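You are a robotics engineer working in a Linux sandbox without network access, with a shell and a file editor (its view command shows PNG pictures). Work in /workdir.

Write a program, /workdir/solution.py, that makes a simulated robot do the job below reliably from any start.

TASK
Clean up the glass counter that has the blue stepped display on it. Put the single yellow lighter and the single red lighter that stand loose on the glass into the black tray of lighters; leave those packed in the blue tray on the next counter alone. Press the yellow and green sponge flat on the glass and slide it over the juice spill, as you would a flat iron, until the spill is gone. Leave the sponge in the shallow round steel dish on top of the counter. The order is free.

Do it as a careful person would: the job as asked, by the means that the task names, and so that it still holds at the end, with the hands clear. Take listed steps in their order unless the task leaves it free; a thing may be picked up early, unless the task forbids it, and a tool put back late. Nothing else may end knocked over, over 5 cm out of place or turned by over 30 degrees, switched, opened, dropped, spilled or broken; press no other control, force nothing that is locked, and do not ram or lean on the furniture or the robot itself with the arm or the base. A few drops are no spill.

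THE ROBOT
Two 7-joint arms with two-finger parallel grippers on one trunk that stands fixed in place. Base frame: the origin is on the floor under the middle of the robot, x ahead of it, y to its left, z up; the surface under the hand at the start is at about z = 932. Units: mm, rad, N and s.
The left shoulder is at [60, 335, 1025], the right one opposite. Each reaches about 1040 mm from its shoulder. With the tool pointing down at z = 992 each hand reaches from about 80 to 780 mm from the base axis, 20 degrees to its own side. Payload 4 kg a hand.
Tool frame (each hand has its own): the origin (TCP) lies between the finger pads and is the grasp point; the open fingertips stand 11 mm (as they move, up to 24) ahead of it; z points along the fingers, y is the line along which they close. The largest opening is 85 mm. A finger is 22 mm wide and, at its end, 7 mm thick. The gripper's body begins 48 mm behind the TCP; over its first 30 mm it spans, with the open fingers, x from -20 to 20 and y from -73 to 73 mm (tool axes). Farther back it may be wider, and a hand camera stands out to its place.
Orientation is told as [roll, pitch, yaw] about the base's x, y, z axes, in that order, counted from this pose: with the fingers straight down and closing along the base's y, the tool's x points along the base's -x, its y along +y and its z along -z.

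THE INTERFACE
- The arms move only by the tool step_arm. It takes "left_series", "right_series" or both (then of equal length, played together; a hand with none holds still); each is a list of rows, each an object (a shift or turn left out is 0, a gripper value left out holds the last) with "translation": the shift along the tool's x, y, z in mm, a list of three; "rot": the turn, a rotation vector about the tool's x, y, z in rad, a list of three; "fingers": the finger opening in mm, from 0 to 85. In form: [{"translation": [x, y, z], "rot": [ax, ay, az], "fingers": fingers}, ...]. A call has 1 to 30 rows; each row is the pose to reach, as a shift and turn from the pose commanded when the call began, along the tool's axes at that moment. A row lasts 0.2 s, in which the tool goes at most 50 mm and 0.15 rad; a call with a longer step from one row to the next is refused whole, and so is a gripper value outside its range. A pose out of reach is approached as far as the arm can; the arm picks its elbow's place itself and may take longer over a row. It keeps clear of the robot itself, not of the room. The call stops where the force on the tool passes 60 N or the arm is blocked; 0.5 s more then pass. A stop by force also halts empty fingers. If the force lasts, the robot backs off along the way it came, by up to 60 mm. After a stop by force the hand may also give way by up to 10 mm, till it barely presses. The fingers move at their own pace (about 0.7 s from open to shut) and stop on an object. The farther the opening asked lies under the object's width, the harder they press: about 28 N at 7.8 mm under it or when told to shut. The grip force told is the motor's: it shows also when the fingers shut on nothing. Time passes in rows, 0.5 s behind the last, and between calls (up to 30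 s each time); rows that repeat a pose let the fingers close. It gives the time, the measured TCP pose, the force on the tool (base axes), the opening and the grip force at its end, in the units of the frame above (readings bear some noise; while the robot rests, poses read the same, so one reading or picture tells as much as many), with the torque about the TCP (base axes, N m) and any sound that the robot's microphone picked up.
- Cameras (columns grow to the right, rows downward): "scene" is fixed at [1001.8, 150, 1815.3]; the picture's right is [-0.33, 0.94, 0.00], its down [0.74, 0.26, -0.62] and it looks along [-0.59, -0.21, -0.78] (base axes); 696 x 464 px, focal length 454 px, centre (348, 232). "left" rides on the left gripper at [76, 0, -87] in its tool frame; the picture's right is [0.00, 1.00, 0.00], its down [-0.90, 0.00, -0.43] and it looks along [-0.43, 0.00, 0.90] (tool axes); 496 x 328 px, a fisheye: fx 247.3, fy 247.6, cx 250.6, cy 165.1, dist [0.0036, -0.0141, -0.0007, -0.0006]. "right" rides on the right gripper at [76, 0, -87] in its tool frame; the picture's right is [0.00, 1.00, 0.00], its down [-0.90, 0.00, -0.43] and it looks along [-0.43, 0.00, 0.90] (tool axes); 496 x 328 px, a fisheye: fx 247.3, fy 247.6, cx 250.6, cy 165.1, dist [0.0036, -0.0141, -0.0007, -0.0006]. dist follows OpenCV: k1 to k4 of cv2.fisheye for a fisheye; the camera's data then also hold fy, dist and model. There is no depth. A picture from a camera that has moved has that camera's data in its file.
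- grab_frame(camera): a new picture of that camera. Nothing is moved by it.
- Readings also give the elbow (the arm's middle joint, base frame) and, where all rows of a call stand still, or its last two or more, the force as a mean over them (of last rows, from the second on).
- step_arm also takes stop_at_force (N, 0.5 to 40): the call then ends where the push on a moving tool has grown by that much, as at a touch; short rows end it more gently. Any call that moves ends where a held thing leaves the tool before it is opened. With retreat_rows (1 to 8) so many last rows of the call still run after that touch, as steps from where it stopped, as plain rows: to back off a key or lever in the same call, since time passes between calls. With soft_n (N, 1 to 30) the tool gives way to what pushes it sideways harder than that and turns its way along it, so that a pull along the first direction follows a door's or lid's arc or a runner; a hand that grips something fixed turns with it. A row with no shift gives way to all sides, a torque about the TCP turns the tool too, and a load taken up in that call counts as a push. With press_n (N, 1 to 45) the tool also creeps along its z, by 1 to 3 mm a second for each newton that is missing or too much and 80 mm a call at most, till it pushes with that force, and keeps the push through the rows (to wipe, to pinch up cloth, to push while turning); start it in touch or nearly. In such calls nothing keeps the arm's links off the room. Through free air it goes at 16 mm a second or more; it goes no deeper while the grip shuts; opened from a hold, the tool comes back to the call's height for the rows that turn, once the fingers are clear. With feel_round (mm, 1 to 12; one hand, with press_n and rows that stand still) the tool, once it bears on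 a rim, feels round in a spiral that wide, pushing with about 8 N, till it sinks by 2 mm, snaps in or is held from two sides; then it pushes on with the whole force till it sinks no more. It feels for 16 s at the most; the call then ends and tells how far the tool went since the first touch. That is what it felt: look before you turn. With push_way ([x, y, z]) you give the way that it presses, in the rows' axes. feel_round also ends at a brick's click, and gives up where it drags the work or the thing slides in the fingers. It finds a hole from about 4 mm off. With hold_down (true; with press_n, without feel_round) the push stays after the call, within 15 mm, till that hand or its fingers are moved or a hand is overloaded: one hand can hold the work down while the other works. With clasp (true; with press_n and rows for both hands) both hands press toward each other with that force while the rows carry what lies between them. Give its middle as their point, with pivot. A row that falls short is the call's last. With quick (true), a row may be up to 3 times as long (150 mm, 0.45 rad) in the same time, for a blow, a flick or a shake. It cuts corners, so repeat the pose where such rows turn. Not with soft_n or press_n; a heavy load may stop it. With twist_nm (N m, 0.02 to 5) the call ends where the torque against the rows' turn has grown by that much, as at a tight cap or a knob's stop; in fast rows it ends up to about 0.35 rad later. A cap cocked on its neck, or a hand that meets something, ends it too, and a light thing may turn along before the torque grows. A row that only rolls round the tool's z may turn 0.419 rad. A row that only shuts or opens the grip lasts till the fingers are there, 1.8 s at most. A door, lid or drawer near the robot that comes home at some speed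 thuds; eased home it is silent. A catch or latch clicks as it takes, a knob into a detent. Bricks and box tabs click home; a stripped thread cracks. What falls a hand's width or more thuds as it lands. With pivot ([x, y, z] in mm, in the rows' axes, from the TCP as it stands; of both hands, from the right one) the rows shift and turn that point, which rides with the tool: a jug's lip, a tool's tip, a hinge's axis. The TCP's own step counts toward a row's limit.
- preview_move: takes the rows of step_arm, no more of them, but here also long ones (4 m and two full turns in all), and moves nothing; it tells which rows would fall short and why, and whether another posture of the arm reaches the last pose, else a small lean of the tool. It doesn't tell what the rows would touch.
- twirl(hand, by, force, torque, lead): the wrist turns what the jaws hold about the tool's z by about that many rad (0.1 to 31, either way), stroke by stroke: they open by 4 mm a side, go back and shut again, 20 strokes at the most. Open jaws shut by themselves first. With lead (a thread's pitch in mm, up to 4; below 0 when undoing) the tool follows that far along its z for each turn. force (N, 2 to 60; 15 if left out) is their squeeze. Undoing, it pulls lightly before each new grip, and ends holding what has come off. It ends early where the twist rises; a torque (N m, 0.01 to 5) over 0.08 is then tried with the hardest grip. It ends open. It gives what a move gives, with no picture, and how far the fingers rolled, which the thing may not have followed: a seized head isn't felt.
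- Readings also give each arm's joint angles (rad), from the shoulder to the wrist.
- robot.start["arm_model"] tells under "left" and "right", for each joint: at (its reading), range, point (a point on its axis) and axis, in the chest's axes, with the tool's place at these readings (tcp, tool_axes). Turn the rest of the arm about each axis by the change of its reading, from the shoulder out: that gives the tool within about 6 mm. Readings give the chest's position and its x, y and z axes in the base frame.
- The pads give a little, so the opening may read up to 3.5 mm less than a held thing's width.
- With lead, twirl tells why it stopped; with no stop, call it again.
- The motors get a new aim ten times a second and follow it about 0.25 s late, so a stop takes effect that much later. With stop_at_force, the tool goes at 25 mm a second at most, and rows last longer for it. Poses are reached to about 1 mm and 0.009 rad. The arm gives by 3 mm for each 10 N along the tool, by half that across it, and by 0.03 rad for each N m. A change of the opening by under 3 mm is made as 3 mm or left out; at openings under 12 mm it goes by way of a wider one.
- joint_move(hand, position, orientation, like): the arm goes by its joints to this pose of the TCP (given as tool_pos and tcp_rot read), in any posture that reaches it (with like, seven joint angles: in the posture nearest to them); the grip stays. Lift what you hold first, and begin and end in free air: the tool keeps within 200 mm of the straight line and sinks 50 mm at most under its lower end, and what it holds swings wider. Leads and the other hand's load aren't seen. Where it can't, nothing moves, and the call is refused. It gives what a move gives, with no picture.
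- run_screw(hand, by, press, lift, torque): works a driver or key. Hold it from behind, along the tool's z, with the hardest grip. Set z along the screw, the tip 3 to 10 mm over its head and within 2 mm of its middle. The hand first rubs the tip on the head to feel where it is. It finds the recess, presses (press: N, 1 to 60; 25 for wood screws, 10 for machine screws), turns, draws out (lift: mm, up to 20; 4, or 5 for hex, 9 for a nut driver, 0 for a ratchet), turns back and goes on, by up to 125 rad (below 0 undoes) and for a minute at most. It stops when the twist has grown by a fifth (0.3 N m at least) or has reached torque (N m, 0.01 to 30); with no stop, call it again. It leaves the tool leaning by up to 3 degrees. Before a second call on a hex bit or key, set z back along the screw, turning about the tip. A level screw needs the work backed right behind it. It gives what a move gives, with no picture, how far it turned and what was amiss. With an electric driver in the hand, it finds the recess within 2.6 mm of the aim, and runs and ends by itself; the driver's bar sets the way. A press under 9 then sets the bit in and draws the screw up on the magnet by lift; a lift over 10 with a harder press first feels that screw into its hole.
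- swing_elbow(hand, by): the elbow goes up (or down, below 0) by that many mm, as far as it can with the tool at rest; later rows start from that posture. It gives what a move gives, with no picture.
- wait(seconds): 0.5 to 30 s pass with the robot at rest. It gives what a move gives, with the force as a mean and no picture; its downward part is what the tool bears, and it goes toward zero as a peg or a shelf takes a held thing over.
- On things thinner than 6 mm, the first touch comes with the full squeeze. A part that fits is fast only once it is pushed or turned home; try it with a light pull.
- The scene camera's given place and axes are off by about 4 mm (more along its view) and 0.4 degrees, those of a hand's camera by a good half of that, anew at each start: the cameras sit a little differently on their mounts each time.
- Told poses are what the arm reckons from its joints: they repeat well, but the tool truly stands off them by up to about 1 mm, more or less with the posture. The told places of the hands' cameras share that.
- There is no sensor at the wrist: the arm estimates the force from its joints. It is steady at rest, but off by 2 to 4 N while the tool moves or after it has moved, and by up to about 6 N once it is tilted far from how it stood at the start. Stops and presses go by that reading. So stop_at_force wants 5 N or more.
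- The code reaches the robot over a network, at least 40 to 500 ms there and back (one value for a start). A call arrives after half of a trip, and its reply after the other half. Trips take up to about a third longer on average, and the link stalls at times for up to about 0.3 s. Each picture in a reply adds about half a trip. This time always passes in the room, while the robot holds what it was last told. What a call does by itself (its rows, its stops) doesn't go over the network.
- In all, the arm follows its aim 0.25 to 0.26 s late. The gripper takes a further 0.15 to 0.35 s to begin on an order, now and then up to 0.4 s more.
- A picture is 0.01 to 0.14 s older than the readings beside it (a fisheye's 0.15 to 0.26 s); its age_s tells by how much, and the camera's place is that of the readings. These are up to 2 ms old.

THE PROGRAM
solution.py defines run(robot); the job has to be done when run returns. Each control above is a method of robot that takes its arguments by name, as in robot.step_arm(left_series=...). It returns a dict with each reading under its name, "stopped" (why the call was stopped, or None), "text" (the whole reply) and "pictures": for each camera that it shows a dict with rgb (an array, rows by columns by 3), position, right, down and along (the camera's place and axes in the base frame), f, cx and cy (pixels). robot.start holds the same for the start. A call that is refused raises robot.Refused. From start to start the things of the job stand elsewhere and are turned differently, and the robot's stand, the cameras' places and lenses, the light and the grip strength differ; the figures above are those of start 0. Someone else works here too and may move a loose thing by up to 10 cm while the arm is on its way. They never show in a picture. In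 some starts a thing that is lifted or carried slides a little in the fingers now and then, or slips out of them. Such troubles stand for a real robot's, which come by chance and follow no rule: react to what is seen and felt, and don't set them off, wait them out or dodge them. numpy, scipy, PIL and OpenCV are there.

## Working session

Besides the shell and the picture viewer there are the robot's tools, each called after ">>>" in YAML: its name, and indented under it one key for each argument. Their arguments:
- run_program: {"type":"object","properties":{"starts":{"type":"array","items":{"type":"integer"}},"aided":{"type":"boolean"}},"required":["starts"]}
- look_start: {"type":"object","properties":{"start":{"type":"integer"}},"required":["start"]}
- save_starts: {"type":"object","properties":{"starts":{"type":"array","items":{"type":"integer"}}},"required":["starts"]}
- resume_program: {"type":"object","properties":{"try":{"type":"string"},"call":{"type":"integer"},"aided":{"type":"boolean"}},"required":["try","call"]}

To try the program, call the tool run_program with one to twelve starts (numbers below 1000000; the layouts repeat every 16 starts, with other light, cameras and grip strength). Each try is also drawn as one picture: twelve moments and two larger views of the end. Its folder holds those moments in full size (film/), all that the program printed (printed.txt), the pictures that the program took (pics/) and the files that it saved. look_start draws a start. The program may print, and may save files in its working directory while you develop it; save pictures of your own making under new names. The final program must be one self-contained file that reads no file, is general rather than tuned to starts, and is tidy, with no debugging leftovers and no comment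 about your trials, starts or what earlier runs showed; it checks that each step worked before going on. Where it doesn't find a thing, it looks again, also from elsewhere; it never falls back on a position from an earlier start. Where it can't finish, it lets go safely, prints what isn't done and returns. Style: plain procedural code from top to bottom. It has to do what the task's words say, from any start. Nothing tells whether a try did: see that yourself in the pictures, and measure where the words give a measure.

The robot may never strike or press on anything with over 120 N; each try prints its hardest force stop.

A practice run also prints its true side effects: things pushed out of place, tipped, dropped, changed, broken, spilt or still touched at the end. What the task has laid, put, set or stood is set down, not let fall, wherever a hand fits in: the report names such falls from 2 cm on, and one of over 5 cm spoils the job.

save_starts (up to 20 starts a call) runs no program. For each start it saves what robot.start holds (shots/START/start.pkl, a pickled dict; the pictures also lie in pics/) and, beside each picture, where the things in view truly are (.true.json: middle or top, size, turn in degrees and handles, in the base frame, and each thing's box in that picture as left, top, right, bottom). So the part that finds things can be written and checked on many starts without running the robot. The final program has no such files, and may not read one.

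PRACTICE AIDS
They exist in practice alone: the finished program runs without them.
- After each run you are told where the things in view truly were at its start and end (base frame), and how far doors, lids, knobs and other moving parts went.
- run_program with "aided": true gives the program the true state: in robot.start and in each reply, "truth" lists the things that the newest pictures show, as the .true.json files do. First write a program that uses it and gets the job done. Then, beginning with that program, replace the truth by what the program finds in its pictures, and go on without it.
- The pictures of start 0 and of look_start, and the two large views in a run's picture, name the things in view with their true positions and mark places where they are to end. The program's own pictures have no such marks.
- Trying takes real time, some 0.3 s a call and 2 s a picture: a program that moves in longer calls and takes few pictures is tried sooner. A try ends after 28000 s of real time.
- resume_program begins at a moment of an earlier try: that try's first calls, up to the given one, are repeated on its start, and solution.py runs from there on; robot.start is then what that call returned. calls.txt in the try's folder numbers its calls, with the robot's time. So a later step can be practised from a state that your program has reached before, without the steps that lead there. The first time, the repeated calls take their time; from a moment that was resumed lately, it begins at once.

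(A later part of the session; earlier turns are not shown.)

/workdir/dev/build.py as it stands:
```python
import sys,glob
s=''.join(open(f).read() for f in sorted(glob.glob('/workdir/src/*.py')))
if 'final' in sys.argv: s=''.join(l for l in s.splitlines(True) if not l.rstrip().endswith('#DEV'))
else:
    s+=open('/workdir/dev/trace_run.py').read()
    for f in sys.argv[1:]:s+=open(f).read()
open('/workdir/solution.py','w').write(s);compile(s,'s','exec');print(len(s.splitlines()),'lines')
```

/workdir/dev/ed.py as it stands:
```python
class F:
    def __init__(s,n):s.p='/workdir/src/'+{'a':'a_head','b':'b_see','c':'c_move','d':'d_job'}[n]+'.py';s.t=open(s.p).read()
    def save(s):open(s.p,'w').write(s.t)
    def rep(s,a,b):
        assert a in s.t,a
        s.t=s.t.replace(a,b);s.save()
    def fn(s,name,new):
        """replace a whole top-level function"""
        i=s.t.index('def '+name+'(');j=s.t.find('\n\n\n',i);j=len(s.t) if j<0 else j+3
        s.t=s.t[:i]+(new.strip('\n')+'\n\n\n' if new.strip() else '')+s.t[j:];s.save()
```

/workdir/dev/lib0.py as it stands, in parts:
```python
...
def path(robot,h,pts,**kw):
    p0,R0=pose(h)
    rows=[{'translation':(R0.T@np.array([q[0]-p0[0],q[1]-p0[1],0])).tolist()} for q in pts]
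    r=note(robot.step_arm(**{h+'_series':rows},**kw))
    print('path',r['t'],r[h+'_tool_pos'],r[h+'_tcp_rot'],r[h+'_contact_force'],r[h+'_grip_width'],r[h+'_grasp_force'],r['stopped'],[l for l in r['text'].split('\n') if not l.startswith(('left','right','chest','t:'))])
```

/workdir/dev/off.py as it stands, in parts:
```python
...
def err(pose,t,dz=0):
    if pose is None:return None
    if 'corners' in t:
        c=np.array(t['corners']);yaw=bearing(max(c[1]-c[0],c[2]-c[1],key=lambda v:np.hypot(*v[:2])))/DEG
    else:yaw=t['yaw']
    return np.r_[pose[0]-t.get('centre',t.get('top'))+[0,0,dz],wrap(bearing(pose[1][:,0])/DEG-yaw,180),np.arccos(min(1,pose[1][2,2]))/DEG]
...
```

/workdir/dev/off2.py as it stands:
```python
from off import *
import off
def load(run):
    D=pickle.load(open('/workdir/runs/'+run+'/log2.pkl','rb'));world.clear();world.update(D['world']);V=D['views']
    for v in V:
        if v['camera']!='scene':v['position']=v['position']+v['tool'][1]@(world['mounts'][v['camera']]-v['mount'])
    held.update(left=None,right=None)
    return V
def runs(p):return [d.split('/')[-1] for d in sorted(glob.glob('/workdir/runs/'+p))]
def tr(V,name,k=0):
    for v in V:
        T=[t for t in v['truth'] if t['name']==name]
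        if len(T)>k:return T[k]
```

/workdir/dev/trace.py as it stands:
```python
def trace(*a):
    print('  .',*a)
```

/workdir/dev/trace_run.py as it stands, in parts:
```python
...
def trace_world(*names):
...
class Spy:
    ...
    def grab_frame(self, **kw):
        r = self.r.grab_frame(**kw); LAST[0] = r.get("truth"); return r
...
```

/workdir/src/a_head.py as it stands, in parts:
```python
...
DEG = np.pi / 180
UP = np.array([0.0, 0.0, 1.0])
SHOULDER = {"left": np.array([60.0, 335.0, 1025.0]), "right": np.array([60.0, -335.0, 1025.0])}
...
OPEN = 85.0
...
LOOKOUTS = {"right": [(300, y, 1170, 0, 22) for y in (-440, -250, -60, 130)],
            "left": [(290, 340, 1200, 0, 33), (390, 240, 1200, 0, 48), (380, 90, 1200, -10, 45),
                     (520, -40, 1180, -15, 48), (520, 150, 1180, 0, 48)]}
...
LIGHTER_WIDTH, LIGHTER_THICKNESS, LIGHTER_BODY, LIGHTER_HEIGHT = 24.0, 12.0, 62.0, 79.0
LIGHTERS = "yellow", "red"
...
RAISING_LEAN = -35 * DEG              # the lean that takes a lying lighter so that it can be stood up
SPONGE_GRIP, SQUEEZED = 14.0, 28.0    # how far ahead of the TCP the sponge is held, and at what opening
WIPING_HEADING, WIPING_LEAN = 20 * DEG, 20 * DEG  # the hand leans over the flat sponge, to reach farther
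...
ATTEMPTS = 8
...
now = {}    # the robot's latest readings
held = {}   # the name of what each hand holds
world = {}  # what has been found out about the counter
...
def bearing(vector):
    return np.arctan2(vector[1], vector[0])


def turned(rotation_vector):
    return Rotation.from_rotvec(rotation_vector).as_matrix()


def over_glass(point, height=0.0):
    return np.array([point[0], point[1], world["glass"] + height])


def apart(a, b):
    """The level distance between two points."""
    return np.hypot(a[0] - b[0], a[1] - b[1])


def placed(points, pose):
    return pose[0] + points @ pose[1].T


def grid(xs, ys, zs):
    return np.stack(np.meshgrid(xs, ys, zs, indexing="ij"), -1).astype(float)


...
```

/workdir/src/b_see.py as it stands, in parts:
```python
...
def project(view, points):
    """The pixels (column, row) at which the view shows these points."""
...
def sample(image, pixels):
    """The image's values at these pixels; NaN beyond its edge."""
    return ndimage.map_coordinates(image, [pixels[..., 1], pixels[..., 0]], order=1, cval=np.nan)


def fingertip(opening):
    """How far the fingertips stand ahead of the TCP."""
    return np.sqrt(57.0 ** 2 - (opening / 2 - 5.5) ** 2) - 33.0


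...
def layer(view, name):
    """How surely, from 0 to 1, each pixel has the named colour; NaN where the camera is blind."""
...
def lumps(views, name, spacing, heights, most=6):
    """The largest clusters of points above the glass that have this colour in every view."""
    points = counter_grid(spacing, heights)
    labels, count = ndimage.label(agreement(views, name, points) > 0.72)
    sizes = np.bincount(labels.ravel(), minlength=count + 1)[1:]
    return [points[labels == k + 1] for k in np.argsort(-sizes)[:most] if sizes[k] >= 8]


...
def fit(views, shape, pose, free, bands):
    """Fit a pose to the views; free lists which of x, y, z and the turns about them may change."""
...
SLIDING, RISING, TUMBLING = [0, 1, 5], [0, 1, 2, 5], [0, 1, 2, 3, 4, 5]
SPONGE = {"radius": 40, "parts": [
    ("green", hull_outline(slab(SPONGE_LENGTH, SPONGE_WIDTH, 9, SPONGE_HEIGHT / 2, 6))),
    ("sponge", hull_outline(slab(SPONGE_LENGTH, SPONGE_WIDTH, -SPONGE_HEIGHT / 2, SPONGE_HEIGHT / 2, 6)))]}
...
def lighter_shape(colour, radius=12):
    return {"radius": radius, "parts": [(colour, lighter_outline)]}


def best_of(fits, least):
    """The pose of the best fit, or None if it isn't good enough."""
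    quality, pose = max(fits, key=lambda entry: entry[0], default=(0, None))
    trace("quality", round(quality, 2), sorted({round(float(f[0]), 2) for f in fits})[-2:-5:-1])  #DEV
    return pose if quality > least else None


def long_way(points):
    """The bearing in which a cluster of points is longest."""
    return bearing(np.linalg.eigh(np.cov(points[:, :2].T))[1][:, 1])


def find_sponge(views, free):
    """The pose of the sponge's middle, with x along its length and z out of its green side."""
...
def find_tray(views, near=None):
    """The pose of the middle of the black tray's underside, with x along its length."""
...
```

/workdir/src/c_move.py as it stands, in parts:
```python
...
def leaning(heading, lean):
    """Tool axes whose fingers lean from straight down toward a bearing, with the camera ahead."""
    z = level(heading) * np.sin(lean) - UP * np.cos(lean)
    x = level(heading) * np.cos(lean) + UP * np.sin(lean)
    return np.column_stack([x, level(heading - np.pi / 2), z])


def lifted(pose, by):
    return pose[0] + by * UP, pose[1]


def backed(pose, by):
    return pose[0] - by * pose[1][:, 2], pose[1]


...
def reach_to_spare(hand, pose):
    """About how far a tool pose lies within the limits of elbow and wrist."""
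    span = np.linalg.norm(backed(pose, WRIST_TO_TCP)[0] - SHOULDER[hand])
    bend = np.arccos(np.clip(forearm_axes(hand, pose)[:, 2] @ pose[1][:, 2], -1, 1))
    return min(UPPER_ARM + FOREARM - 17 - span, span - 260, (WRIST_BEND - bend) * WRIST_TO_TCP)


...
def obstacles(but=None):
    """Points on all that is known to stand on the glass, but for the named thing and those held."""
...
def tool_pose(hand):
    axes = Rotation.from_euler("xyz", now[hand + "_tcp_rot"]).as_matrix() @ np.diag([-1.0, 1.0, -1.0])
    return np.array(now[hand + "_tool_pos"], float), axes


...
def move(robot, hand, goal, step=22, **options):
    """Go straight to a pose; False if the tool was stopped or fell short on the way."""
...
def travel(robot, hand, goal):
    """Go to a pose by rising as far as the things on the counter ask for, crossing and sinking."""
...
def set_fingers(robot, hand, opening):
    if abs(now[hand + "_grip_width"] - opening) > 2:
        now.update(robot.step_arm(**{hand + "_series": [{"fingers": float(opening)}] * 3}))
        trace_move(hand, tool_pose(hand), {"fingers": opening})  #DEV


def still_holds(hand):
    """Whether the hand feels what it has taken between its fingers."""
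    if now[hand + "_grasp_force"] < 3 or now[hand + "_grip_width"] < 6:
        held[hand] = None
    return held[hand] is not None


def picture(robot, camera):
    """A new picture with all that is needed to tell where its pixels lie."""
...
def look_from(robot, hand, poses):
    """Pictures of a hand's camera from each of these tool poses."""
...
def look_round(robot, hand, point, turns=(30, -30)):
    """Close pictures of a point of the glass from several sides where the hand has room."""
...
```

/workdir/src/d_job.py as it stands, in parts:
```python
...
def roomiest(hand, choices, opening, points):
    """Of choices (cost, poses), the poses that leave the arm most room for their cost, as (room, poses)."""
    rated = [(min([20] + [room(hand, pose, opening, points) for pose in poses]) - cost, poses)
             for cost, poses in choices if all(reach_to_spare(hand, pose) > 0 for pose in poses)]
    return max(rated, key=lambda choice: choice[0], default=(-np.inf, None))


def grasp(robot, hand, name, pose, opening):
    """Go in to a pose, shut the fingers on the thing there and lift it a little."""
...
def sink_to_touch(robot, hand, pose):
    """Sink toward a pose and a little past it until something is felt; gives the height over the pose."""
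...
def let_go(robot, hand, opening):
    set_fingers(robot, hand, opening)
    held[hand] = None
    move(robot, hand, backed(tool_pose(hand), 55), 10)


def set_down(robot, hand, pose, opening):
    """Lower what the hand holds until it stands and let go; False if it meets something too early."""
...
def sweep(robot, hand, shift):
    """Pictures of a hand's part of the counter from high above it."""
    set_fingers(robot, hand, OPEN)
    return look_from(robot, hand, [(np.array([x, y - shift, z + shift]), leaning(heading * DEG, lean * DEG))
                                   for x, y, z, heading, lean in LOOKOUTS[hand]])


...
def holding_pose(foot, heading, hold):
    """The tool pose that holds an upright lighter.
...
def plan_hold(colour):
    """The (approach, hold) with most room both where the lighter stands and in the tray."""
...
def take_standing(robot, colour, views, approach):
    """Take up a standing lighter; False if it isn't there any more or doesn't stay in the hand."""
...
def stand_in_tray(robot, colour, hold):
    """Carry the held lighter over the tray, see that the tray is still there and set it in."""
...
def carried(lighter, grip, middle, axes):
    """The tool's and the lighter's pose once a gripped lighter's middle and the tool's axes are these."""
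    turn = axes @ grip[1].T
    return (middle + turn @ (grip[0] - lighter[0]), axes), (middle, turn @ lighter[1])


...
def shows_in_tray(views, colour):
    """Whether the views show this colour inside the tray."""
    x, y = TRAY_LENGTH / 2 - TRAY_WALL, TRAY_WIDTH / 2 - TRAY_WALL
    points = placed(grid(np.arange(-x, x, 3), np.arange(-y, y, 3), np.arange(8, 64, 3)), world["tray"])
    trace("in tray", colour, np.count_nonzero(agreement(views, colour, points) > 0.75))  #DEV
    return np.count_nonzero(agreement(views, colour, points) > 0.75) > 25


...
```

```bash
cd /workdir && for s in 1 3 6 7; do echo == $s; grep -E "DROPPED|TRUE (red|yel)|FOUND NO|raising room|pinching room|touch at|REFUSED|left the|leaves|slip" runs/013_start$s/trace.txt | sed 's/q \[[^]]*\]//'| cut -c1-200 | head -40; done
```

```text
== 1
  . 23.1 TRUE yellow [534. 185. 974.] -40.0 tilt 0 [935.0, 1014.0]
  . 23.1 TRUE red [574. 245. 974.] -60.0 tilt 0 [935.0, 1014.0]
  . 95.7 DROPPED yellow [ 568.7  114.7 1092.3]
  . 102.8 TRUE yellow [560. 136. 974.] -30.0 tilt 0 [935.0, 1014.0]
  . 147.9 touch at -0.34
  . 156.5 TRUE yellow [ 720. -127.  978.] -24.0 tilt 0 [939.0, 1018.0]
  . 199.1 DROPPED red [ 641.2  106.6 1090.5]
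  . 201.3 TRUE red [558. 137. 941.] 61.0 tilt 90 [935.0, 947.0]
  . 220.9 raising room 18.07
  . 242.8 touch at -1.4
  . 253.4 L [ 515.8  185.  1053.8] err [  7.  -10.7  -0.5] 724 F [-0.6, -2.8, 1.1] w 0.0 22.2   stopped in row 19 (left hand): the held thing left the tool; the comma
  . 258.3 TRUE red [646. 151. 941.] 150.0 tilt 90 [935.0, 947.0]
  . 284.3 raising room -inf
  . 284.3 pinching room 18.53
  . 306.5 touch at 0.67
  . 315.1 L [ 544.2  176.1 1053.8] err [15.6 -7.3  0.3] 245 F [-0.7, -1.9, -0.3] w 0.0 21.9   stopped in row 10 (left hand): the held thing left the tool; the comma
  . 325.0 TRUE red [573. 171. 941.] -167.0 tilt 90 [935.0, 947.0]
  . 346.4 raising room -19.29
  . 346.4 pinching room 20.0
  . 368.6 touch at -1.6
  . 383.9 touch at 4.99
  . 395.4 TRUE red [530. 189. 941.] -128.0 tilt 90 [935.0, 947.0]
  . 406.5 raising room 20
  . 432.3 touch at -0.99
  . 443.6 L [ 515.8  185.  1033.8] err [-0.3 -0.7 -0.1] 74 F [-1.2, -1.8, 1.2] w 0.0 22.1   stopped in row 24 (left hand): the held thing left the tool; the comma
  . 450.8 TRUE red [551. 179. 941.] 150.0 tilt 90 [935.0, 947.0]
  . 461.8 raising room -14.96
  . 461.8 pinching room 20.0
  . 481.5 touch at -0.48
  . 498.2 touch at 4.79
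  . 509.5 TRUE red [528. 190. 941.] -130.0 tilt 90 [935.0, 947.0]
  . 520.5 raising room 20
  . 546.5 touch at -1.48
  . 566.1 touch at 4.96
  . 575.7 TRUE red [536. 185. 974.] 90.0 tilt 0 [935.0, 1014.0]
  . 631.9 touch at 2.76
  . 639.8 TRUE red [743. -72. 978.] -25.0 tilt 0 [939.0, 1018.0]
== 3
  . 22.7 TRUE yellow [573. 174. 980.] -45.0 tilt 0 [940.0, 1019.0]
  . 22.7 TRUE red [618. 230. 980.] -65.0 tilt 0 [940.0, 1019.0]
  . 105.3 DROPPED yellow [ 694.7    4.9 1099.5]
  . 110.7 TRUE yellow [677. -26. 946.] 4.0 tilt 90 [940.0, 952.0]
  . 141.9 raising room -inf
  . 141.9 pinching room -9.16
  . 155.0 touch at 13.19
  . 175.9 raising room -inf
  . 175.9 pinching room -8.94
  . 191.6 touch at -1.88
  . 213.7 touch at 2.2
  . 235.5 TRUE yellow [570. 184. 946.] -66.0 tilt 90 [940.0, 952.0]
  . 247.9 raising room 20
  . 267.3 touch at 3.57
  . 288.7 touch at -2.74
  . 300.3 TRUE yellow [580. 174. 980.] 90.0 tilt 0 [940.0, 1019.0]
  . 358.9 touch at -0.55
  . 367.3 TRUE yellow [770. -86. 984.] -20.0 tilt 0 [944.0, 1023.0]
  . 413.5 DROPPED red [ 683.7   29.2 1100.5]
  . 415.8 TRUE red [691. -26. 946.] -57.0 tilt 90 [940.0, 952.0]
  . 446.9 raising room -12.86
  . 446.9 pinching room 8.89
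  . 465.8 touch at -3.8
  . 484.7 touch at 1.9
  . 496.2 TRUE red [610. 226. 946.] -87.0 tilt 90 [940.0, 952.0]
  . 501.0 raising room 20
  . 526.9 touch at -3.12
  . 546.8 touch at 1.16
  . 559.0 TRUE red [577. 173. 980.] 90.0 tilt 0 [940.0, 1019.0]
  . 600.6 L [ 573.7  164.5 1121.2] err [ -1.3   0.6 -28. ] 3 F [0.4, -0.8, -0.5] w 0.0 28.7   stopped in row 4 (left hand): the held thing left the tool; the comman
  . 666.4 touch at -0.85
  . 674.5 TRUE red [784. -48. 984.] -20.0 tilt 0 [944.0, 1023.0]
== 6
  . 24.8 TRUE yellow [477. 223. 971.] -36.0 tilt 0 [932.0, 1011.0]
  . 24.8 TRUE red [512. 286. 971.] -56.0 tilt 0 [932.0, 1011.0]
  . 119.8 DROPPED yellow [ 535.   137.8 1090.2]
  . 124.0 TRUE yellow [516. 176. 971.] -16.0 tilt 0 [932.0, 1011.0]
  . 182.8 touch at -0.93
  . 191.0 TRUE yellow [677. -37. 975.] -2.0 tilt 0 [936.0, 1015.0]
  . 243.7 DROPPED red [ 536.4  228.2 1090.9]
  . 245.8 TRUE red [529. 258. 971.] -62.0 tilt 0 [932.0, 1011.0]
  . 288.5 touch at -0.63
  . 297.0 TRUE red [677.  14. 975.] -90.0 tilt 0 [936.0, 1015.0]
== 7
  . 21.8 TRUE yellow [540. 278. 976.] -36.0 tilt 0 [936.0, 1015.0]
  . 21.8 TRUE red [576. 341. 976.] -56.0 tilt 0 [936.0, 1015.0]
  . 104.2 DROPPED yellow [ 608.5  130.1 1094.6]
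  . 108.6 TRUE yellow [574. 261. 942.] -103.0 tilt 90 [936.0, 948.0]
  . 121.1 raising room 7.63
  . 149.5 touch at 0.28
  . 157.6 L [ 522.7  283.3 1037.1] err [ 33.2 -18.2   0.4] 2803 F [0.9, 0.4, -1.7] w 0.0 16.0   stopped in row 5 (left hand): the held thing left the tool; the comman
  . 166.2 TRUE yellow [575. 271. 942.] 11.0 tilt 90 [936.0, 948.0]
  . 177.7 raising room -28.6
  . 177.7 pinching room 20.0
  . 200.7 touch at -3.06
  . 208.2 L [ 573.1  271.  1097.1] err [ -0.1   0.1 -28.7] 0 F [2.2, -0.9, 0.3] w 0.0 12.2   stopped in row 5 (left hand): the held thing left the tool; the comman
  . 215.4 TRUE yellow [568. 270. 942.] 0.0 tilt 90 [936.0, 948.0]
  . 227.0 raising room -31.96
  . 227.0 pinching room 20.0
  . 249.4 touch at -3.12
  . 259.7 L [ 537.3  275.2 1097.2] err [19.  -3.3  0.3] 2451 F [2.1, -0.5, -1.2] w 0.0 16.6   stopped in row 11 (left hand): the held thing left the tool; the comma
  . 267.6 TRUE yellow [564. 260. 942.] -55.0 tilt 90 [936.0, 948.0]
  . 280.5 raising room -inf
  . 280.5 pinching room 18.7
  . 290.2 REFUSED [ 558.2  262.9 1237.1] [ 0.1  0.6  0.   0.4 -0.   2.1  2. ]
  . 292.2 REFUSED [ 563.4  258.6 1237.1] [0.2 0.7 0.  0.3 0.  2.2 2.1]
  . 321.2 raising room -inf
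  . 321.2 pinching room 19.0
  . 341.5 touch at 1.34
  . 348.9 L [ 563.8  258.2 1097.1] err [ 0.1  0.3 -0.2] 0 F [1.4, -0.2, -1.6] w 0.0 16.2   stopped in row 7 (left hand): the held thing left the tool; the comman
  . 363.9 TRUE yellow [570. 266. 942.] -38.0 tilt 90 [936.0, 948.0]
  . 376.3 raising room -inf
  . 376.3 pinching room 20.0
  . 397.1 touch at -0.53
  . 418.9 touch at 2.37
  . 432.1 TRUE yellow [530. 276. 942.] 102.0 tilt 90 [936.0, 948.0]
  . 444.0 raising room 20
  . 461.0 touch at 1.23
  . 482.7 touch at -0.86
  . 505.6 TRUE yellow [541. 276. 976.] -110.0 tilt 0 [936.0, 1015.0]
  . 565.4 touch at 4.23
  . 573.2 TRUE yellow [707. -37. 980.] -169.0 tilt 0 [940.0, 1019.0]
  . 623.4 DROPPED red [ 651.4   71.5 1095.5]
  . 625.8 TRUE red [711.  55. 942.] -138.0 tilt 90 [936.0, 948.0]
```

```bash
cd /workdir && awk '$2>140 && $2<160' runs/013_start7/trace.txt | sed 's/q \[[^]]*\]//' | cut -c1-210; grep -n "" runs/013_start7/calls.txt | sed -n 72,84p | cut -c1-200; grep -h "TRUE in hand \(red\|yel\)" runs/012*/trace.txt | cut -c1-100
```

```text
  . 140.3 L [ 559.7  262.7 1177.1] err [0.3 0.1 0.4] 4 F [2.0, 0.5, -0.9] w 46.1 0.1  joints 
  . 143.1 L [559.7 262.7 995.3] err [-0.8 -0.8 -0.6] 4 F [1.5, -0.8, -1.5] w 46.1 0.1   
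  . 145.0 L [559.7 262.7 974.3] err [0.2 0.2 0.5] 4 F [-1.6, -1.2, 0.1] w 46.1 0.2  {'stop_at_force': 10} 
  . 149.5 L [559.7 262.7 950.3] err [ 0.6  0.5 10.3] 5 F [0.2, -0.9, 0.2] w 46.1 0.1  {'stop_at_force': 8} stopped in row 18 (left hand): the force on the tool changed by as muc
  . 149.5 touch at 0.28
  . 150.6 L [560.3 263.2 963.6] err [-0.6  0.  -0.2] 2 F [1.6, 0.6, -1.1] w 46.1 0.0  {'stop_at_force': 12} 
  . 152.4 L [559.9 263.1 963.5] err [0. 0. 0.] 0 F [2.0, 0.5, -0.9] w 24.1 21.0  {'fingers': 0} 
  . 154.4 L [560.3 263.2 983.6] err [ 0.1  0.  -0.3] 2 F [0.6, -0.5, -3.3] w 24.1 20.2   
  . 156.1 L [ 560.4  263.2 1037.1] err [0.1 0.1 0.2] 0 F [1.8, 0.0, 0.6] w 24.1 20.7   
  . 157.6 L [ 522.7  283.3 1037.1] err [ 33.2 -18.2   0.4] 2803 F [0.9, 0.4, -1.7] w 0.0 16.0   stopped in row 5 (left hand): the held thing left the tool; the comman
  . 159.9 L [ 555.9  265.  1037.7] err [0. 0. 0.] 0 F [0.8, 0.3, -1.5] w 85.3 0.2  {'fingers': 85.0} 
72:72 181.3 s step_arm
73:73 188.9 s joint_move
74:74 192.5 s joint_move
75:75 193.8 s step_arm
76:76 195.8 s step_arm
77:77 200.7 s step_arm
78:78 201.9 s step_arm
79:79 203.9 s step_arm
80:80 205.8 s step_arm
81:81 208.2 s step_arm
82:82 210.5 s step_arm
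83:83 213.2 s joint_move
84:84 215.4 s joint_move
  . 108.3 TRUE in hand yellow [-11.6   0.3  24.4] tilt 0 yaw 0
  . 178.1 TRUE in hand red [-11.6  -0.2  24.8] tilt 0 yaw 85
  . 108.2 TRUE in hand yellow [-11.7  -0.5  26.3] tilt 0 yaw 0
  . 178.1 TRUE in hand red [-13.   -0.5  25.3] tilt 0 yaw 89
  . 114.5 TRUE in hand yellow [-10.6   0.4  23.3] tilt 0 yaw 0
  . 189.2 TRUE in hand red [-11.1  -0.2  23.6] tilt 0 yaw -90
  . 115.3 TRUE in hand yellow [-12.    0.1  24.5] tilt 1 yaw 0
  . 189.9 TRUE in hand red [-11.6   0.3  23.5] tilt 0 yaw 88
  . 109.2 TRUE in hand yellow [-19.8  -0.2  32.7] tilt 0 yaw 0
  . 181.6 TRUE in hand red [-20.    0.4  32.3] tilt 0 yaw -89
  . 110.7 TRUE in hand yellow [-13.   -0.3  25.5] tilt 0 yaw 0
  . 180.8 TRUE in hand red [-11.7   0.5  24.7] tilt 1 yaw 89
  . 106.8 TRUE in hand yellow [-13.1  -0.1  26.6] tilt 0 yaw 1
  . 175.0 TRUE in hand red [-13.4   0.7  25.8] tilt 0 yaw 89
  . 100.9 TRUE in hand yellow [-11.1   0.2  25.7] tilt 0 yaw 0
  . 164.0 TRUE in hand red [-12.7  -0.3  24.2] tilt 0 yaw 90
```

```bash
cd /workdir && grep -E " 15[0-9]\.[0-9] s" runs/013_start7/calls.txt; cat > dev/x3.py <<'E'

def run(robot):
    now.update(robot.start); held.update(left="yellow", right=None)
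    def tell(tag, r=None):
        p, R = tool_pose("left")
        L = [t for t in (r or now).get("truth", []) if t["name"] == "lighter"]
        t = min(L, key=lambda t: np.linalg.norm(t["centre"] - p), default=None)
        print(tag, now["t"], round(p[2]), now["left_grip_width"], now["left_grasp_force"], None if t is None else ((t["centre"] - p) @ R, t.get("tilt"), t.get("foot_top_z")), (now["stopped"] or "")[:60])
    tell("pic", robot.grab_frame(camera="left"))
    for k in range(4):
        now.update(robot.wait(seconds=3)); tell("wait")
    tell("pic", robot.grab_frame(camera="left"))
    home = tool_pose("left")
    for k in range(14):
        move(robot, "left", (home[0] + [(-20, 0)[k // 2 % 2] * (k > 3), 0, (25, 0)[k % 2] if k < 4 else 54], turned(UP * 0.5 * (k > 5) * (k % 2)) @ home[1])); tell("move")
        if now["left_grip_width"] < 5: break
    print(now["text"][:600])
E
python3 dev/build.py dev/x3.py
```

```text
59 150.6 s step_arm
60 152.4 s step_arm
61 154.4 s step_arm
62 156.1 s step_arm
63 157.6 s step_arm
64 159.9 s step_arm
1236 lines
```

>>> resume_program:
  try: "013_start7"
  call: 61
  aided: true

```text
start 7: the program ran to its end; ended at 174 s after 9 calls; force stops 0; side effects: none; picture: runs/014_start7/film.png
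truly, at the start (base frame, mm): lighter middle [540.0, 278.0, 976.0], turned -36.0 degrees; black lighter tray top [742.0, -90.0, 941.0], turned 100.0 degrees; lighter middle [576.0, 341.0, 976.0], turned -56.0 degrees; sponge middle [350.0, -218.0, 953.0]; used ashtray top [352.0, -94.0, 940.0], turned 88.0 degrees; used steel ashtray middle [352.0, -94.0, 951.0], turned 88.0 degrees; rolling paper box middle [581.0, 111.0, 975.0], turned -86.0 degrees; rolling paper box middle [581.0, 111.0, 949.0], turned -82.0 degrees; rolling paper box middle [587.0, -119.0, 975.0], turned -86.0 degrees; pouch pack middle [504.0, 544.0, 1063.0], turned -86.0 degrees; rolling paper box middle [587.0, -119.0, 949.0], turned -89.0 degrees; pouch pack middle [571.0, 549.0, 1148.0], turned -86.0 degrees; pouch pack middle [438.0, 540.0, 978.0], turned -86.0 degrees; rolling paper box middle [561.0, -322.0, 949.0], turned -84.0 degrees; pouch pack middle [501.0, 602.0, 1063.0], turned -86.0 degrees; incense box middle [759.0, 293.0, 1006.0], turned -56.0 degrees
truly, at the end (base frame, mm): lighter middle [588.0, 266.0, 942.0], turned -112.0 degrees; black lighter tray top [742.0, -90.0, 941.0], turned 100.0 degrees; lighter middle [576.0, 341.0, 976.0], turned -56.0 degrees; sponge middle [350.0, -218.0, 953.0]; used ashtray top [352.0, -94.0, 940.0], turned 88.0 degrees; rolling paper box middle [581.0, 111.0, 975.0], turned -86.0 degrees; rolling paper box middle [581.0, 111.0, 949.0], turned -82.0 degrees; incense box middle [759.0, 293.0, 1006.0], turned -56.0 degrees; incense box middle [744.0, 372.0, 1006.0], turned -66.0 degrees; glass pipe middle [553.0, 266.0, 730.0], turned -81.0 degrees; herb grinder middle [522.0, 200.0, 736.0], turned -80.0 degrees; ashtray middle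 [538.0, 348.0, 730.0], turned -89.0 degrees; glass pipe middle [687.0, 290.0, 730.0], turned -89.0 degrees; ashtray middle [566.0, 116.0, 730.0], turned -88.0 degrees; glass pipe middle [689.0, 195.0, 730.0], turned -87.0 degrees; lighter middle [728.0, -12.0, 980.0], turned 100.0 degrees
pic 154.4 983 24.1 21.0 (array([-0.1, -0.3, 26.1]), 90, [956.0, 968.0]) 
wait 158.5 983 24.1 20.6 (array([-0.2, -0.3, 26. ]), 90, [956.0, 968.0]) 
wait 162.2 983 24.1 21.4 (array([-0.2, -0.3, 26. ]), 90, [956.0, 968.0]) 
wait 166.0 983 24.1 20.6 (array([-0.2, -0.3, 26. ]), 90, [956.0, 968.0]) 
wait 169.7 983 24.1 20.5 (array([-0.2, -0.3, 26. ]), 90, [956.0, 968.0]) 
pic 169.7 983 24.1 20.5 (array([-0.2, -0.3, 26. ]), 90, [956.0, 968.0]) 
move 171.5 1008 24.1 20.7 (array([ 0.6, -0.4, 25.3]), 90, [981.0, 993.0]) 
move 172.8 983 24.1 20.6 (array([-0. , -0.3, 25.5]), 90, [956.0, 968.0]) 
move 174.3 1008 0.0 16.3 (array([16.8,  8.6, 69.6]), 90, [936.0, 948.0]) stopped in row 3 (left hand): the held thing left the tool; 
t: 174.3
left_tool_pos: [560.4, 262.9, 1008.5]
left_tcp_rot: [-0.002, -0.616, -0.196]
left_contact_force: [0.6, -0.9, -1.6]
left_moment: [0.12, 0.15, 0.04]
left_grip_width: 0.0
left_grasp_force: 16.3
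left_joint angles: [0.197, 0.161, 0.119, 2.018, -0.239, 0.361, -2.834]
left_elbow: [128.0, 321.9, 1440.3]
right_tool_pos: [280.4, -334.7, 1220.0]
right_tcp_rot: [-0.002, 0.171, -3.138]
right_contact_force: [-1.1, -1.3, -1.1]
right_moment: [0.1, -0.13, -0.11]
right_grip_width: 85.3
right_grasp_force: 0.0
right_joint angles: [0.0, -0.316, 0.023, 1.562, 0.0, 1.724, 0.024]
right_elbow: [-70.9, -335.0,
```

```bash
cd /workdir && cp -r src dev/src_013 && cat > /tmp/e.py <<'E'
import sys;sys.path.insert(0,'/workdir/dev')
from ed import F
a,b,c,d=F('a'),F('b'),F('c'),F('d')
a.rep('"""Clean up the glass counter: wipe the juice, leave the sponge in the dish, put the lighters away.\n\nThe right hand wipes, the left hand carries the lighters.',
      '"""Clean up the glass counter: put the lighters away, wipe the juice, leave the sponge in the dish.\n\nThe left hand carries the lighters, the right hand wipes.')
a.rep('OVER_TRAY = 70.0 ','PINCHING = 38.0                       # the opening to take a lighter that has fallen over\nOVER_TRAY = 70.0 ')
b.fn('head_shows','''
def half_height(lighter):
    """How high the middle of a lighter's body is over what it stands or lies on."""
    return abs(lighter[1][2]) @ [LIGHTER_WIDTH, LIGHTER_THICKNESS, LIGHTER_BODY] / 2


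def head_shows(views, lighter):
    """How strongly all views show one and the same pattern where a lying lighter's head would be."""
    head = grid(LIGHTER_BODY / 2 + np.arange(2, 19, 2), np.arange(-12, 13, 2), [half_height(lighter) - 3])
    head = placed(head, (lighter[0], turned(bearing(lighter[1][:, 2]) * UP)))
    patterns = [sample(layer(view, "light"), project(view, head)) for view in views]
    patterns = [pattern - pattern.mean() for pattern in patterns if np.isfinite(pattern).all()]
    return np.mean([np.mean(a * b) for a, b in itertools.combinations(patterns, 2)] or 0)
''')
b.fn('find_lighter','''
def find_lighter(views, colour):
    """The pose of the middle of a lighter's coloured body, with x along its width and z toward its head."""
    tall = world["goods"][world["goods"][:, 2] > world["glass"] + 110]
    fits = []
    for lump in lumps(views, colour, 4, np.arange(4, 112, 6), 8):
        centre = lump.mean(0)
        if np.ptp(lump, axis=0).max() > 100 or np.any(apart(tall.T, centre) < 15):
            continue
        on_goods = centre[2] > world["glass"] + LIGHTER_BODY
        for yaw in (0, 60, 120):
            pose = centre if on_goods else over_glass(centre, LIGHTER_BODY / 2), turned(yaw * DEG * UP)
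            fits.append(fit(views, lighter_shape(colour), pose, RISING if on_goods else SLIDING, [6, 2.5]))
        for roll in (0, 90):
            axes = Rotation.from_euler("ZYZ", [long_way(lump), np.pi / 2, roll * DEG]).as_matrix()
            quality, (middle, axes) = fit(views, lighter_shape(colour, 25), (centre, axes), RISING, [6, 2.5])
            trace("ends", roll, quality, [round(1000 * head_shows(views, (middle, axes * [s, 1, s]))) for s in (1, -1)]) if quality > 0.35 else 0  #DEV
            fits.append((quality - 0.05, max((middle, axes), (middle, axes * [-1, 1, -1]),
                                             key=lambda lying: head_shows(views, lying))))
    return best_of(fits, 0.33)
''')
c.rep('''    for height in range(100, 460, 20):
        ends = [lifted(pose, max(0, world["glass"] + height - pose[0][2])) for pose in (start, goal)]
''','''    for height in range(40 if held[hand] in LIGHTERS else 100, 460, 20):
        ends = [lifted(pose, max(0, world["glass"] + height - pose[0][2])) for pose in (start, goal)]
        if ways and min(reach_to_spare(hand, pose) for pose in ends) < -15:
            break
''')
d.fn('put_back','''
def put_back(robot, hand):
    """Set what the hand still holds down where it was taken from, or as near to there as it gets."""
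    if still_holds(hand):
        travel(robot, hand, lifted(world["taken at"][hand], 35))
    if still_holds(hand):
        pose = tool_pose(hand)
        sink_to_touch(robot, hand, lifted(pose, world["taken at"][hand][0][2] - pose[0][2]))
        let_go(robot, hand, min(now[hand + "_grip_width"] + 40, OPEN))
''')
d.rep('pose = holding_pose(over_glass(world[colour][0]), heading, hold)','pose = holding_pose(world[colour][0] - LIGHTER_BODY / 2 * UP, heading, hold)')
E
python3 /tmp/e.py; cat > dev/t10.py <<'E'
from off2 import *
for h in LOOKOUTS:
    for sh in (0,36):print(h,[round(reach_to_spare(h,(np.array([x,y-sh,z+sh]),leaning(a*DEG,l*DEG)))) for x,y,z,a,l in LOOKOUTS[h]])
E
cd dev && python3 t10.py; cat trace.py; cat t9.py
```

```text
right [170, 173, 155, 71]
right [133, 146, 125, 71]
left [179, 146, 197, 182, 207]
left [163, 190, 213, 136, 208]
def trace(*a):
    print('  .',*a)
from off2 import *
off.trace=lambda *a:Q.append((a[1],a[2]))
src=open('../src/b_see.py').read()
for rule in('tinted(50, 15, 0.5, 0.5)','tinted(50, 15, 0.42, 0.5)','tinted(50, 15, 0.36, 0.6)','tinted(52, 13, 0.4, 0.9)'):
    exec(src.replace('tinted(50, 15, 0.5, 0.5)',rule),off.__dict__);print(rule);out=[]
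    for r in runs('009*'):
        V=load(r);t=tr(V,'lighter');p=tpose(t,8.5)
        for vs in(V[4:9],V[10:12]):
            q,f=off.fit(vs,off.lighter_shape('yellow'),(over_glass(p[0],31),p[1]),SLIDING,[6,2.5]);out.append(np.r_[q*100,err(f,t,8.5)[[0,1,3]]])
    out=np.array(out);print(out[::2,0],out[1::2,0],out[1::2,3])
```

```bash
cd /workdir && cat > /tmp/e.py <<'E'
import sys;sys.path.insert(0,'/workdir/dev')
from ed import F
a,b,c,d=F('a'),F('b'),F('c'),F('d')
a.rep('''(520, 150, 1180, 0, 48)]}
''','''(520, 150, 1180, 0, 48)]}
# Places where a fallen lighter may be hidden from those lookouts, counted from the tray.
NOOKS = [(-30, -20, 0), (-30, 90, 0), (-190, 0, 0), (-30, 230, 0)]
''')
d.fn('pinching_pose','''
def pinching_pose(lighter, along=19, turn=0, lean=RAISING_LEAN, opening=PINCHING):
    """The tool pose whose fingertips come down on both sides of a lying lighter.

    Left as it is, the hand leans back over the lighter's head and can tip it upright.
    """
    axes = leaning(bearing(lighter[1][:, 2]) + turn, lean)
    lowest = axes @ [-11 * np.sign(lean), 0, fingertip(opening)]
    return lighter[0] + along * lighter[1][:, 2] - half_height(lighter) * UP - lowest, axes


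def best_pinch(lighter, points):
    """The roomiest way to pinch a lying lighter, across or else by its ends, as (room, pose, opening)."""
    pinches = []
    for opening, alongs, turns in ((PINCHING, (8, -14, 22), (-30, -15, 0, 15, 30)), (OPEN, (8,), (90,))):
        choices = []
        for along, turn, about, lean in itertools.product(alongs, turns, (0, 180), (0, 20, 40)):
            grip = pinching_pose(lighter, along, (turn + about) * DEG, lean * DEG, opening)
            choices.append(((abs(along - 8) + abs(turn) + lean) / 15, [grip, lifted(grip, 80)]))
        free, poses = roomiest("left", choices, opening, points)
        pinches.append((free, poses and poses[0], opening))
    return max(pinches, key=lambda pinch: pinch[0])
''')
d.fn('raising_pose','')
d.fn('plan_raising','''
def plan_raising(colour):
    """How to stand a fallen lighter on a free spot of the glass: (grip, opening, pose to set it down).

    Where the hand has no room for that, the plan lays it there in a way that leaves room next time.
    """
    lighter, points = world[colour], obstacles(colour)
    grip, opening, choices = pinching_pose(lighter), PINCHING, []
    places = itertools.product(world["free spots"], np.arange(-180, 180, 20) * DEG)
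    if roomiest("left", [(0, [grip, lifted(grip, 80)])], opening, points)[0] > 4:
        for spot, heading in places:
            upright = leaning(heading, RAISING_LEAN + np.pi / 2)
            choices.append((abs(heading), carried(lighter, grip, over_glass(spot, LIGHTER_BODY / 2), upright)[:1]))
    else:
        free, grip, opening = best_pinch(lighter, points)
        trace("pinching room", free, opening)  #DEV
        for spot, turn in places if free > -14 else []:
            pose, laid = carried(lighter, grip, over_glass(spot, half_height(lighter)), turned(turn * UP) @ grip[1])
            spare = reach_to_spare("left", lifted(pinching_pose(laid), 80))
            choices.append((abs(turn) - min(spare, 80) / 8, [pose, pinching_pose(laid)]))
    free, poses = roomiest("left", choices, opening, points)
    return (grip, opening, poses[0]) if free > 0 else None
''')
d.fn('raise_fallen','''
def raise_fallen(robot, colour):
    """Take a fallen lighter off what it lies on and set it on a free spot."""
    plan = plan_raising(colour)
    if plan is None:
        return False
    grip, opening, pose = plan
    set_fingers(robot, "left", opening)
    if not travel(robot, "left", lifted(grip, 60)):
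        return False
    if sink_to_touch(robot, "left", grip) > 7:
        tips = placed(grid([0], [-opening / 2 - 4, opening / 2 + 4], [fingertip(opening)]), tool_pose("left"))
        world["goods"] = np.vstack([world["goods"], tips.reshape(-1, 3)])
        return False
    return (grasp(robot, "left", colour, lifted(tool_pose("left"), 2), 0)
            and travel(robot, "left", lifted(pose, 25)) and set_down(robot, "left", pose, opening))
''')
d.fn('put_lighter_away','''
def seek_lighter(robot, colour, place):
    """Close pictures of a lighter, which is searched for if it isn't at that place; none if it isn't found."""
    set_fingers(robot, "left", OPEN)
    for attempt in range(ATTEMPTS):
        if place is None or world["tray"] is None:
            views = sweep(robot, "left", attempt % 4 * 12)
            world["tray"], lighter = find_tray(views + [picture(robot, "scene")]), find_lighter(views, colour)
            if world["tray"] is None:
                continue
            place = world["tray"][0] + NOOKS[attempt % len(NOOKS)] if lighter is None else lighter[0]
        views = look_round(robot, "left", place)
        if shows_in_tray(views, colour):
            return views
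        world[colour] = find_lighter(views, colour)
        trace_world(colour)  #DEV
        if world[colour] is not None and apart(world[colour][0], place) < 90:
            return views
        place = None if world[colour] is None else world[colour][0]
    return []


def put_lighter_away(robot, colour):
    """Bring one lighter into the tray; True once it is seen there."""
    place = None if world[colour] is None else world[colour][0]
    for _ in range(2 * ATTEMPTS):
        views = seek_lighter(robot, colour, place)
        if not views:
            return False
        if shows_in_tray(views, colour):
            return True
        place, axes = world[colour]
        if axes[2, 2] < 0.5:
            moved = raise_fallen(robot, colour)
        else:
            if place[2] < world["glass"] + LIGHTER_BODY:
                world["free spots"].append(place)
            approach, hold = plan_hold(colour)
            moved = (hold is not None and take_standing(robot, colour, views, approach)
                     and stand_in_tray(robot, colour, hold))
        put_back(robot, "left")
        here = backed(tool_pose("left"), -65)[0]
        place = here if moved else here + (place - here) * min(1, 120 / (apart(place, here) + 1))
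    return False
''')
d.fn('take_sponge','''
def sponge_grip(sponge):
    """The tool pose that takes the sponge by its long sides, from the broad face that is up."""
    middle, axes = sponge
    ahead = axes[:, 0] * np.sign(axes[:, 0] @ (middle - SHOULDER["right"]))
    up = axes[:, 2] * np.sign(axes[2, 2])
    return backed((middle, np.column_stack([ahead, np.cross(up, ahead), up]) @ leaning(0, WIPING_LEAN)), SPONGE_GRIP)


def tip_flat(robot, sponge):
    """Nudge a sponge that stands on its side over, so that its green face comes up."""
    middle, axes = sponge
    down = leaning(bearing(middle - SHOULDER["right"]), 0)
    set_fingers(robot, "right", 0)
    if travel(robot, "right", (middle + 42 * UP + 42 * axes[:, 2], down)):
        move(robot, "right", (middle + 42 * UP - 8 * axes[:, 2], down), 5, stop_at_force=10)
    move(robot, "right", lifted(tool_pose("right"), 60))


def take_sponge(robot):
    """Find the sponge, see from close by that it is still there and take it up."""
    for attempt in range(ATTEMPTS):
        set_fingers(robot, "right", OPEN)
        sponge = world["sponge"] or find_sponge(sweep(robot, "right", attempt % 4 * 12), TUMBLING)
        world["sponge"] = sponge; trace_world("sponge")  #DEV
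        world["sponge"] = None
        if sponge is None:
            continue
        if abs(sponge[1][2, 2]) < 0.6:
            tip_flat(robot, sponge)
            continue
        views = look_from(robot, "right", [backed(sponge_grip(sponge), 76)])
        quality, seen = fit(views, SPONGE, sponge, SLIDING, [12, 8, 4])
        trace("close look", quality, seen[0] - sponge[0])  #DEV
        if (quality > 0.5 and apart(seen[0], sponge[0]) < 12 and move(robot, "right", backed(sponge_grip(seen), 30))
                and grasp(robot, "right", "sponge", sponge_grip(seen), SQUEEZED)):
            return True
    return False
''')
d.rep('''    if not (travel(robot, "right", lifted(pose, 45)) and move(robot, "right", pose, 4, stop_at_force=15)):
        return False
''','''    if not travel(robot, "right", lifted(pose, 45)):
        return False
    move(robot, "right", pose, 4, stop_at_force=12)
    if still_holds("right") and tool_pose("right")[0][2] > pose[0][2] + 22:
        return False
''')
E
python3 /tmp/e.py; cat > dev/t11.py <<'E'
# find_lighter on all saved surveys and close pairs
from off2 import *
from multiprocessing import Pool
def one(r):
    Q=[];off.trace=lambda *a:Q.append(a[1:]) if a[0]=='quality' else 0
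    V=load(r);out=[]
    for k,c in enumerate(LIGHTERS):
        f=off.find_lighter(V[1:10],c);L=[t for v in V[1:10] for t in v['truth'] if t['name']=='lighter']
        t=min(L,key=lambda t:apart(t['centre'],f[0]));out.append((c,err(f,t,8.5),Q[-1]))
    return r,out
with Pool(6) as p:
    for r,o in p.map(one,runs('01[23]*')):print(r,*o)
E
cd dev; nproc; time python3 t11.py | sed 's/array//g; s/np.float64//g'
```

```text
2
012_start10 ('yellow', ([-1. , -0.4,  1.4, -3.8,  0. ]), ((0.61), [0.2, 0.12])) ('red', ([-0.3, -1. ,  1.4,  2. ,  0. ]), ((0.6), [0.25, 0.14]))
012_start11 ('yellow', ([-0.2, -0.6,  1. ,  5.6,  0. ]), ((0.58), [0.34, 0.26, 0.25])) ('red', ([-0.5, -1.7,  1. , -0.3,  0. ]), ((0.6), [0.19, 0.08]))
012_start12 ('yellow', ([ 0.6, -0.3, -1.1, -6.8,  0. ]), ((0.56), [0.39, 0.32, 0.28])) ('red', ([ 0.4,  1.3, -1.1, -8.9,  0. ]), ((0.65), [0.19, 0.1]))
012_start13 ('yellow', ([-0.4, -1. ,  0.5,  0.6,  0. ]), ((0.58), [0.33, 0.31, 0.3])) ('red', ([ 1.3, -0.6,  0.5, -2.8,  0. ]), ((0.65), [0.17, 0.11]))
012_start2 ('yellow', ([-1.1, -1.5,  0.6,  0.2,  0. ]), ((0.63), [0.24, 0.22, 0.16])) ('red', ([-0.8, -0.6,  0.6, -5.1,  0. ]), ((0.66), [0.24, 0.19]))
012_start5 ('yellow', ([-1. , -2.3,  1.9,  7.5,  0. ]), ((0.52), [0.2, 0.19, 0.15])) ('red', ([-0.6, -2.3,  1.9,  6.2,  0. ]), ((0.61), [0.21, 0.09]))
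012_start8 ('yellow', ([-0.5, -0.6,  3. ,  9.1,  0. ]), ((0.52), [0.33, 0.28, 0.2])) ('red', ([-1.5, -0.2,  3. , -4. ,  0. ]), ((0.67), [0.23, 0.14]))
012_start9 ('yellow', ([ 0.2, -0.7,  0.6,  2.5,  0. ]), ((0.53), [0.34, 0.32, 0.27])) ('red', ([ 0.7, -0.8,  0.6,  2.1,  0. ]), ((0.61), [0.13, 0.11]))
013_start0 ('yellow', ([ 0.3, -0. ,  1. ,  1. ,  0. ]), ((0.54), [0.21, 0.18, 0.17])) ('red', ([0.7, 0.5, 1. , 2.2, 0. ]), ((0.6), [0.23, 0.13]))
013_start1 ('yellow', ([-0.1, -0.2, -0.7,  4.1,  0. ]), ((0.56), [0.36, 0.33, 0.11])) ('red', ([-0.1,  0.7, -0.7,  1.5,  0. ]), ((0.57), [0.18, 0.12]))
013_start3 ('yellow', ([-0.1, -0.1,  0.7,  2.4,  0. ]), ((0.59), [0.1, 0.08])) ('red', ([-0.6,  0.5,  0.7, -0.9,  0. ]), ((0.71), [0.17, 0.1]))
013_start4 ('yellow', ([-1.7, -1.5,  2.1,  1.5,  0. ]), ((0.53), [0.49, 0.36, 0.35])) ('red', ([-1.2, -0.6,  2.1, -3. ,  0. ]), ((0.6), [0.15, 0.1]))
013_start6 ('yellow', ([ 0.5, -1.7,  1. , 10.5,  0. ]), ((0.5), [0.13, 0.12, 0.11])) ('red', ([-0.4, -1.6,  1. ,  8.8,  0. ]), ((0.51), [0.2, 0.1]))
013_start7 ('yellow', ([-1.6, -1.3,  0.6,  2.2,  0. ]), ((0.63), [0.22, 0.11])) ('red', ([-0.7, -1.5,  0.6,  0.1,  0. ]), ((0.63), [0.22, 0.14, 0.12]))
real	0m45.222s
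user	1m24.676s
sys	0m2.954s
```

```bash
cd /workdir/dev && cat > t12.py <<'E'
from off2 import *
from multiprocessing import Pool
def one(r):
    Q=[];off.trace=lambda *a:0
    def b(f,l):Q.extend(f);return None
    off.best_of=b
    V=load(r);off.find_lighter(V[1:10],'yellow');t=tr(V,'sponge');L=tr(V[5:],'lighter')
    return r,t['centre'],[(round(q,2),p[0]-[0,0,world['glass']],p[1][2]) for q,p in Q if q>0.28 and apart(p[0],L['centre'])>30]
with Pool(2) as p:
    for o in p.map(one,['012_start11','012_start12','012_start13','012_start8','012_start9','013_start1','013_start4']):print(*o)
E
python3 t12.py | sed 's/array//g; s/np.float64//g'
```

```text
012_start11 [272.0, -414.0, 956.0] [((0.34), ([255.1, 686.4, -85.2]), ([-1.,  0.,  0.]))]
012_start12 [410.0, -214.0, 953.0] [((0.39), ([585.3, 624.8, 115.4]), ([0., 0., 1.])), ((0.32), ([603.8, 651.4,  92.3]), ([0., 0., 1.])), ((0.39), ([585.4, 624.9, 115.3]), ([0., 0., 1.])), ((0.39), ([598.3, 637.3,  94.5]), ([-1.,  0.,  0.]))]
012_start13 [401.0, -501.0, 960.0] [((0.33), ([ 390.7, -470. ,   13.2]), ([-1.,  0.,  0.])), ((0.28), ([ 390.4, -452.7,   25.6]), ([ 0.,  1., -0.])), ((0.31), ([ 377.3, -473.7,   19.9]), ([-1.,  0.,  0.])), ((0.3), ([ 426.8, -448.8,   25.9]), ([-1.,  0.,  0.])), ((0.29), ([ 425. , -467.3,   13.6]), ([-0.,  1.,  0.]))]
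012_start8 [369.0, -365.0, 955.0] [((0.33), ([ 347. , -320.3,   17.9]), ([ 1.,  0., -0.])), ((0.28), ([ 348.3, -332.4,    9.9]), ([ 0.,  1., -0.]))]
012_start9 [358.0, -282.0, 950.0] [((0.34), ([547.8, 622.1, 114.1]), ([0., 0., 1.])), ((0.32), ([553.2, 634.2, 102. ]), ([0., 0., 1.])), ((0.34), ([546.4, 620.1, 113.6]), ([0., 0., 1.])), ((0.34), ([560.1, 633.9,  94.6]), ([-1.,  0.,  0.]))]
013_start1 [341.0, -457.0, 951.0] [((0.36), ([ 354.3, -410. ,   19.3]), ([ 1.,  0., -0.])), ((0.33), ([ 353.3, -418. ,   13.7]), ([-0.,  1.,  0.]))]
013_start4 [307.0, -329.0, 955.0] [((0.3), ([228.5, 665. ,  31. ]), ([0., 0., 1.])), ((0.29), ([235.3, 651.2,  31. ]), ([0., 0., 1.])), ((0.29), ([232. , 650.6,  31. ]), ([0., 0., 1.])), ((0.31), ([234.5, 661.9,  18.5]), ([-1.,  0.,  0.])), ((0.28), ([227.3, 671.3,  21.2]), ([-0.,  1.,  0.])), ((0.35), ([ 215.6,  609.4, -126.4]), ([-1.,  0.,  0.])), ((0.49), ([230.9, 601. ,  59.1]), ([-1.,  0.,  0.])), ((0.36), ([234.2, 588.6,  74.2]), ([-0.,  1.,  0.]))]
```

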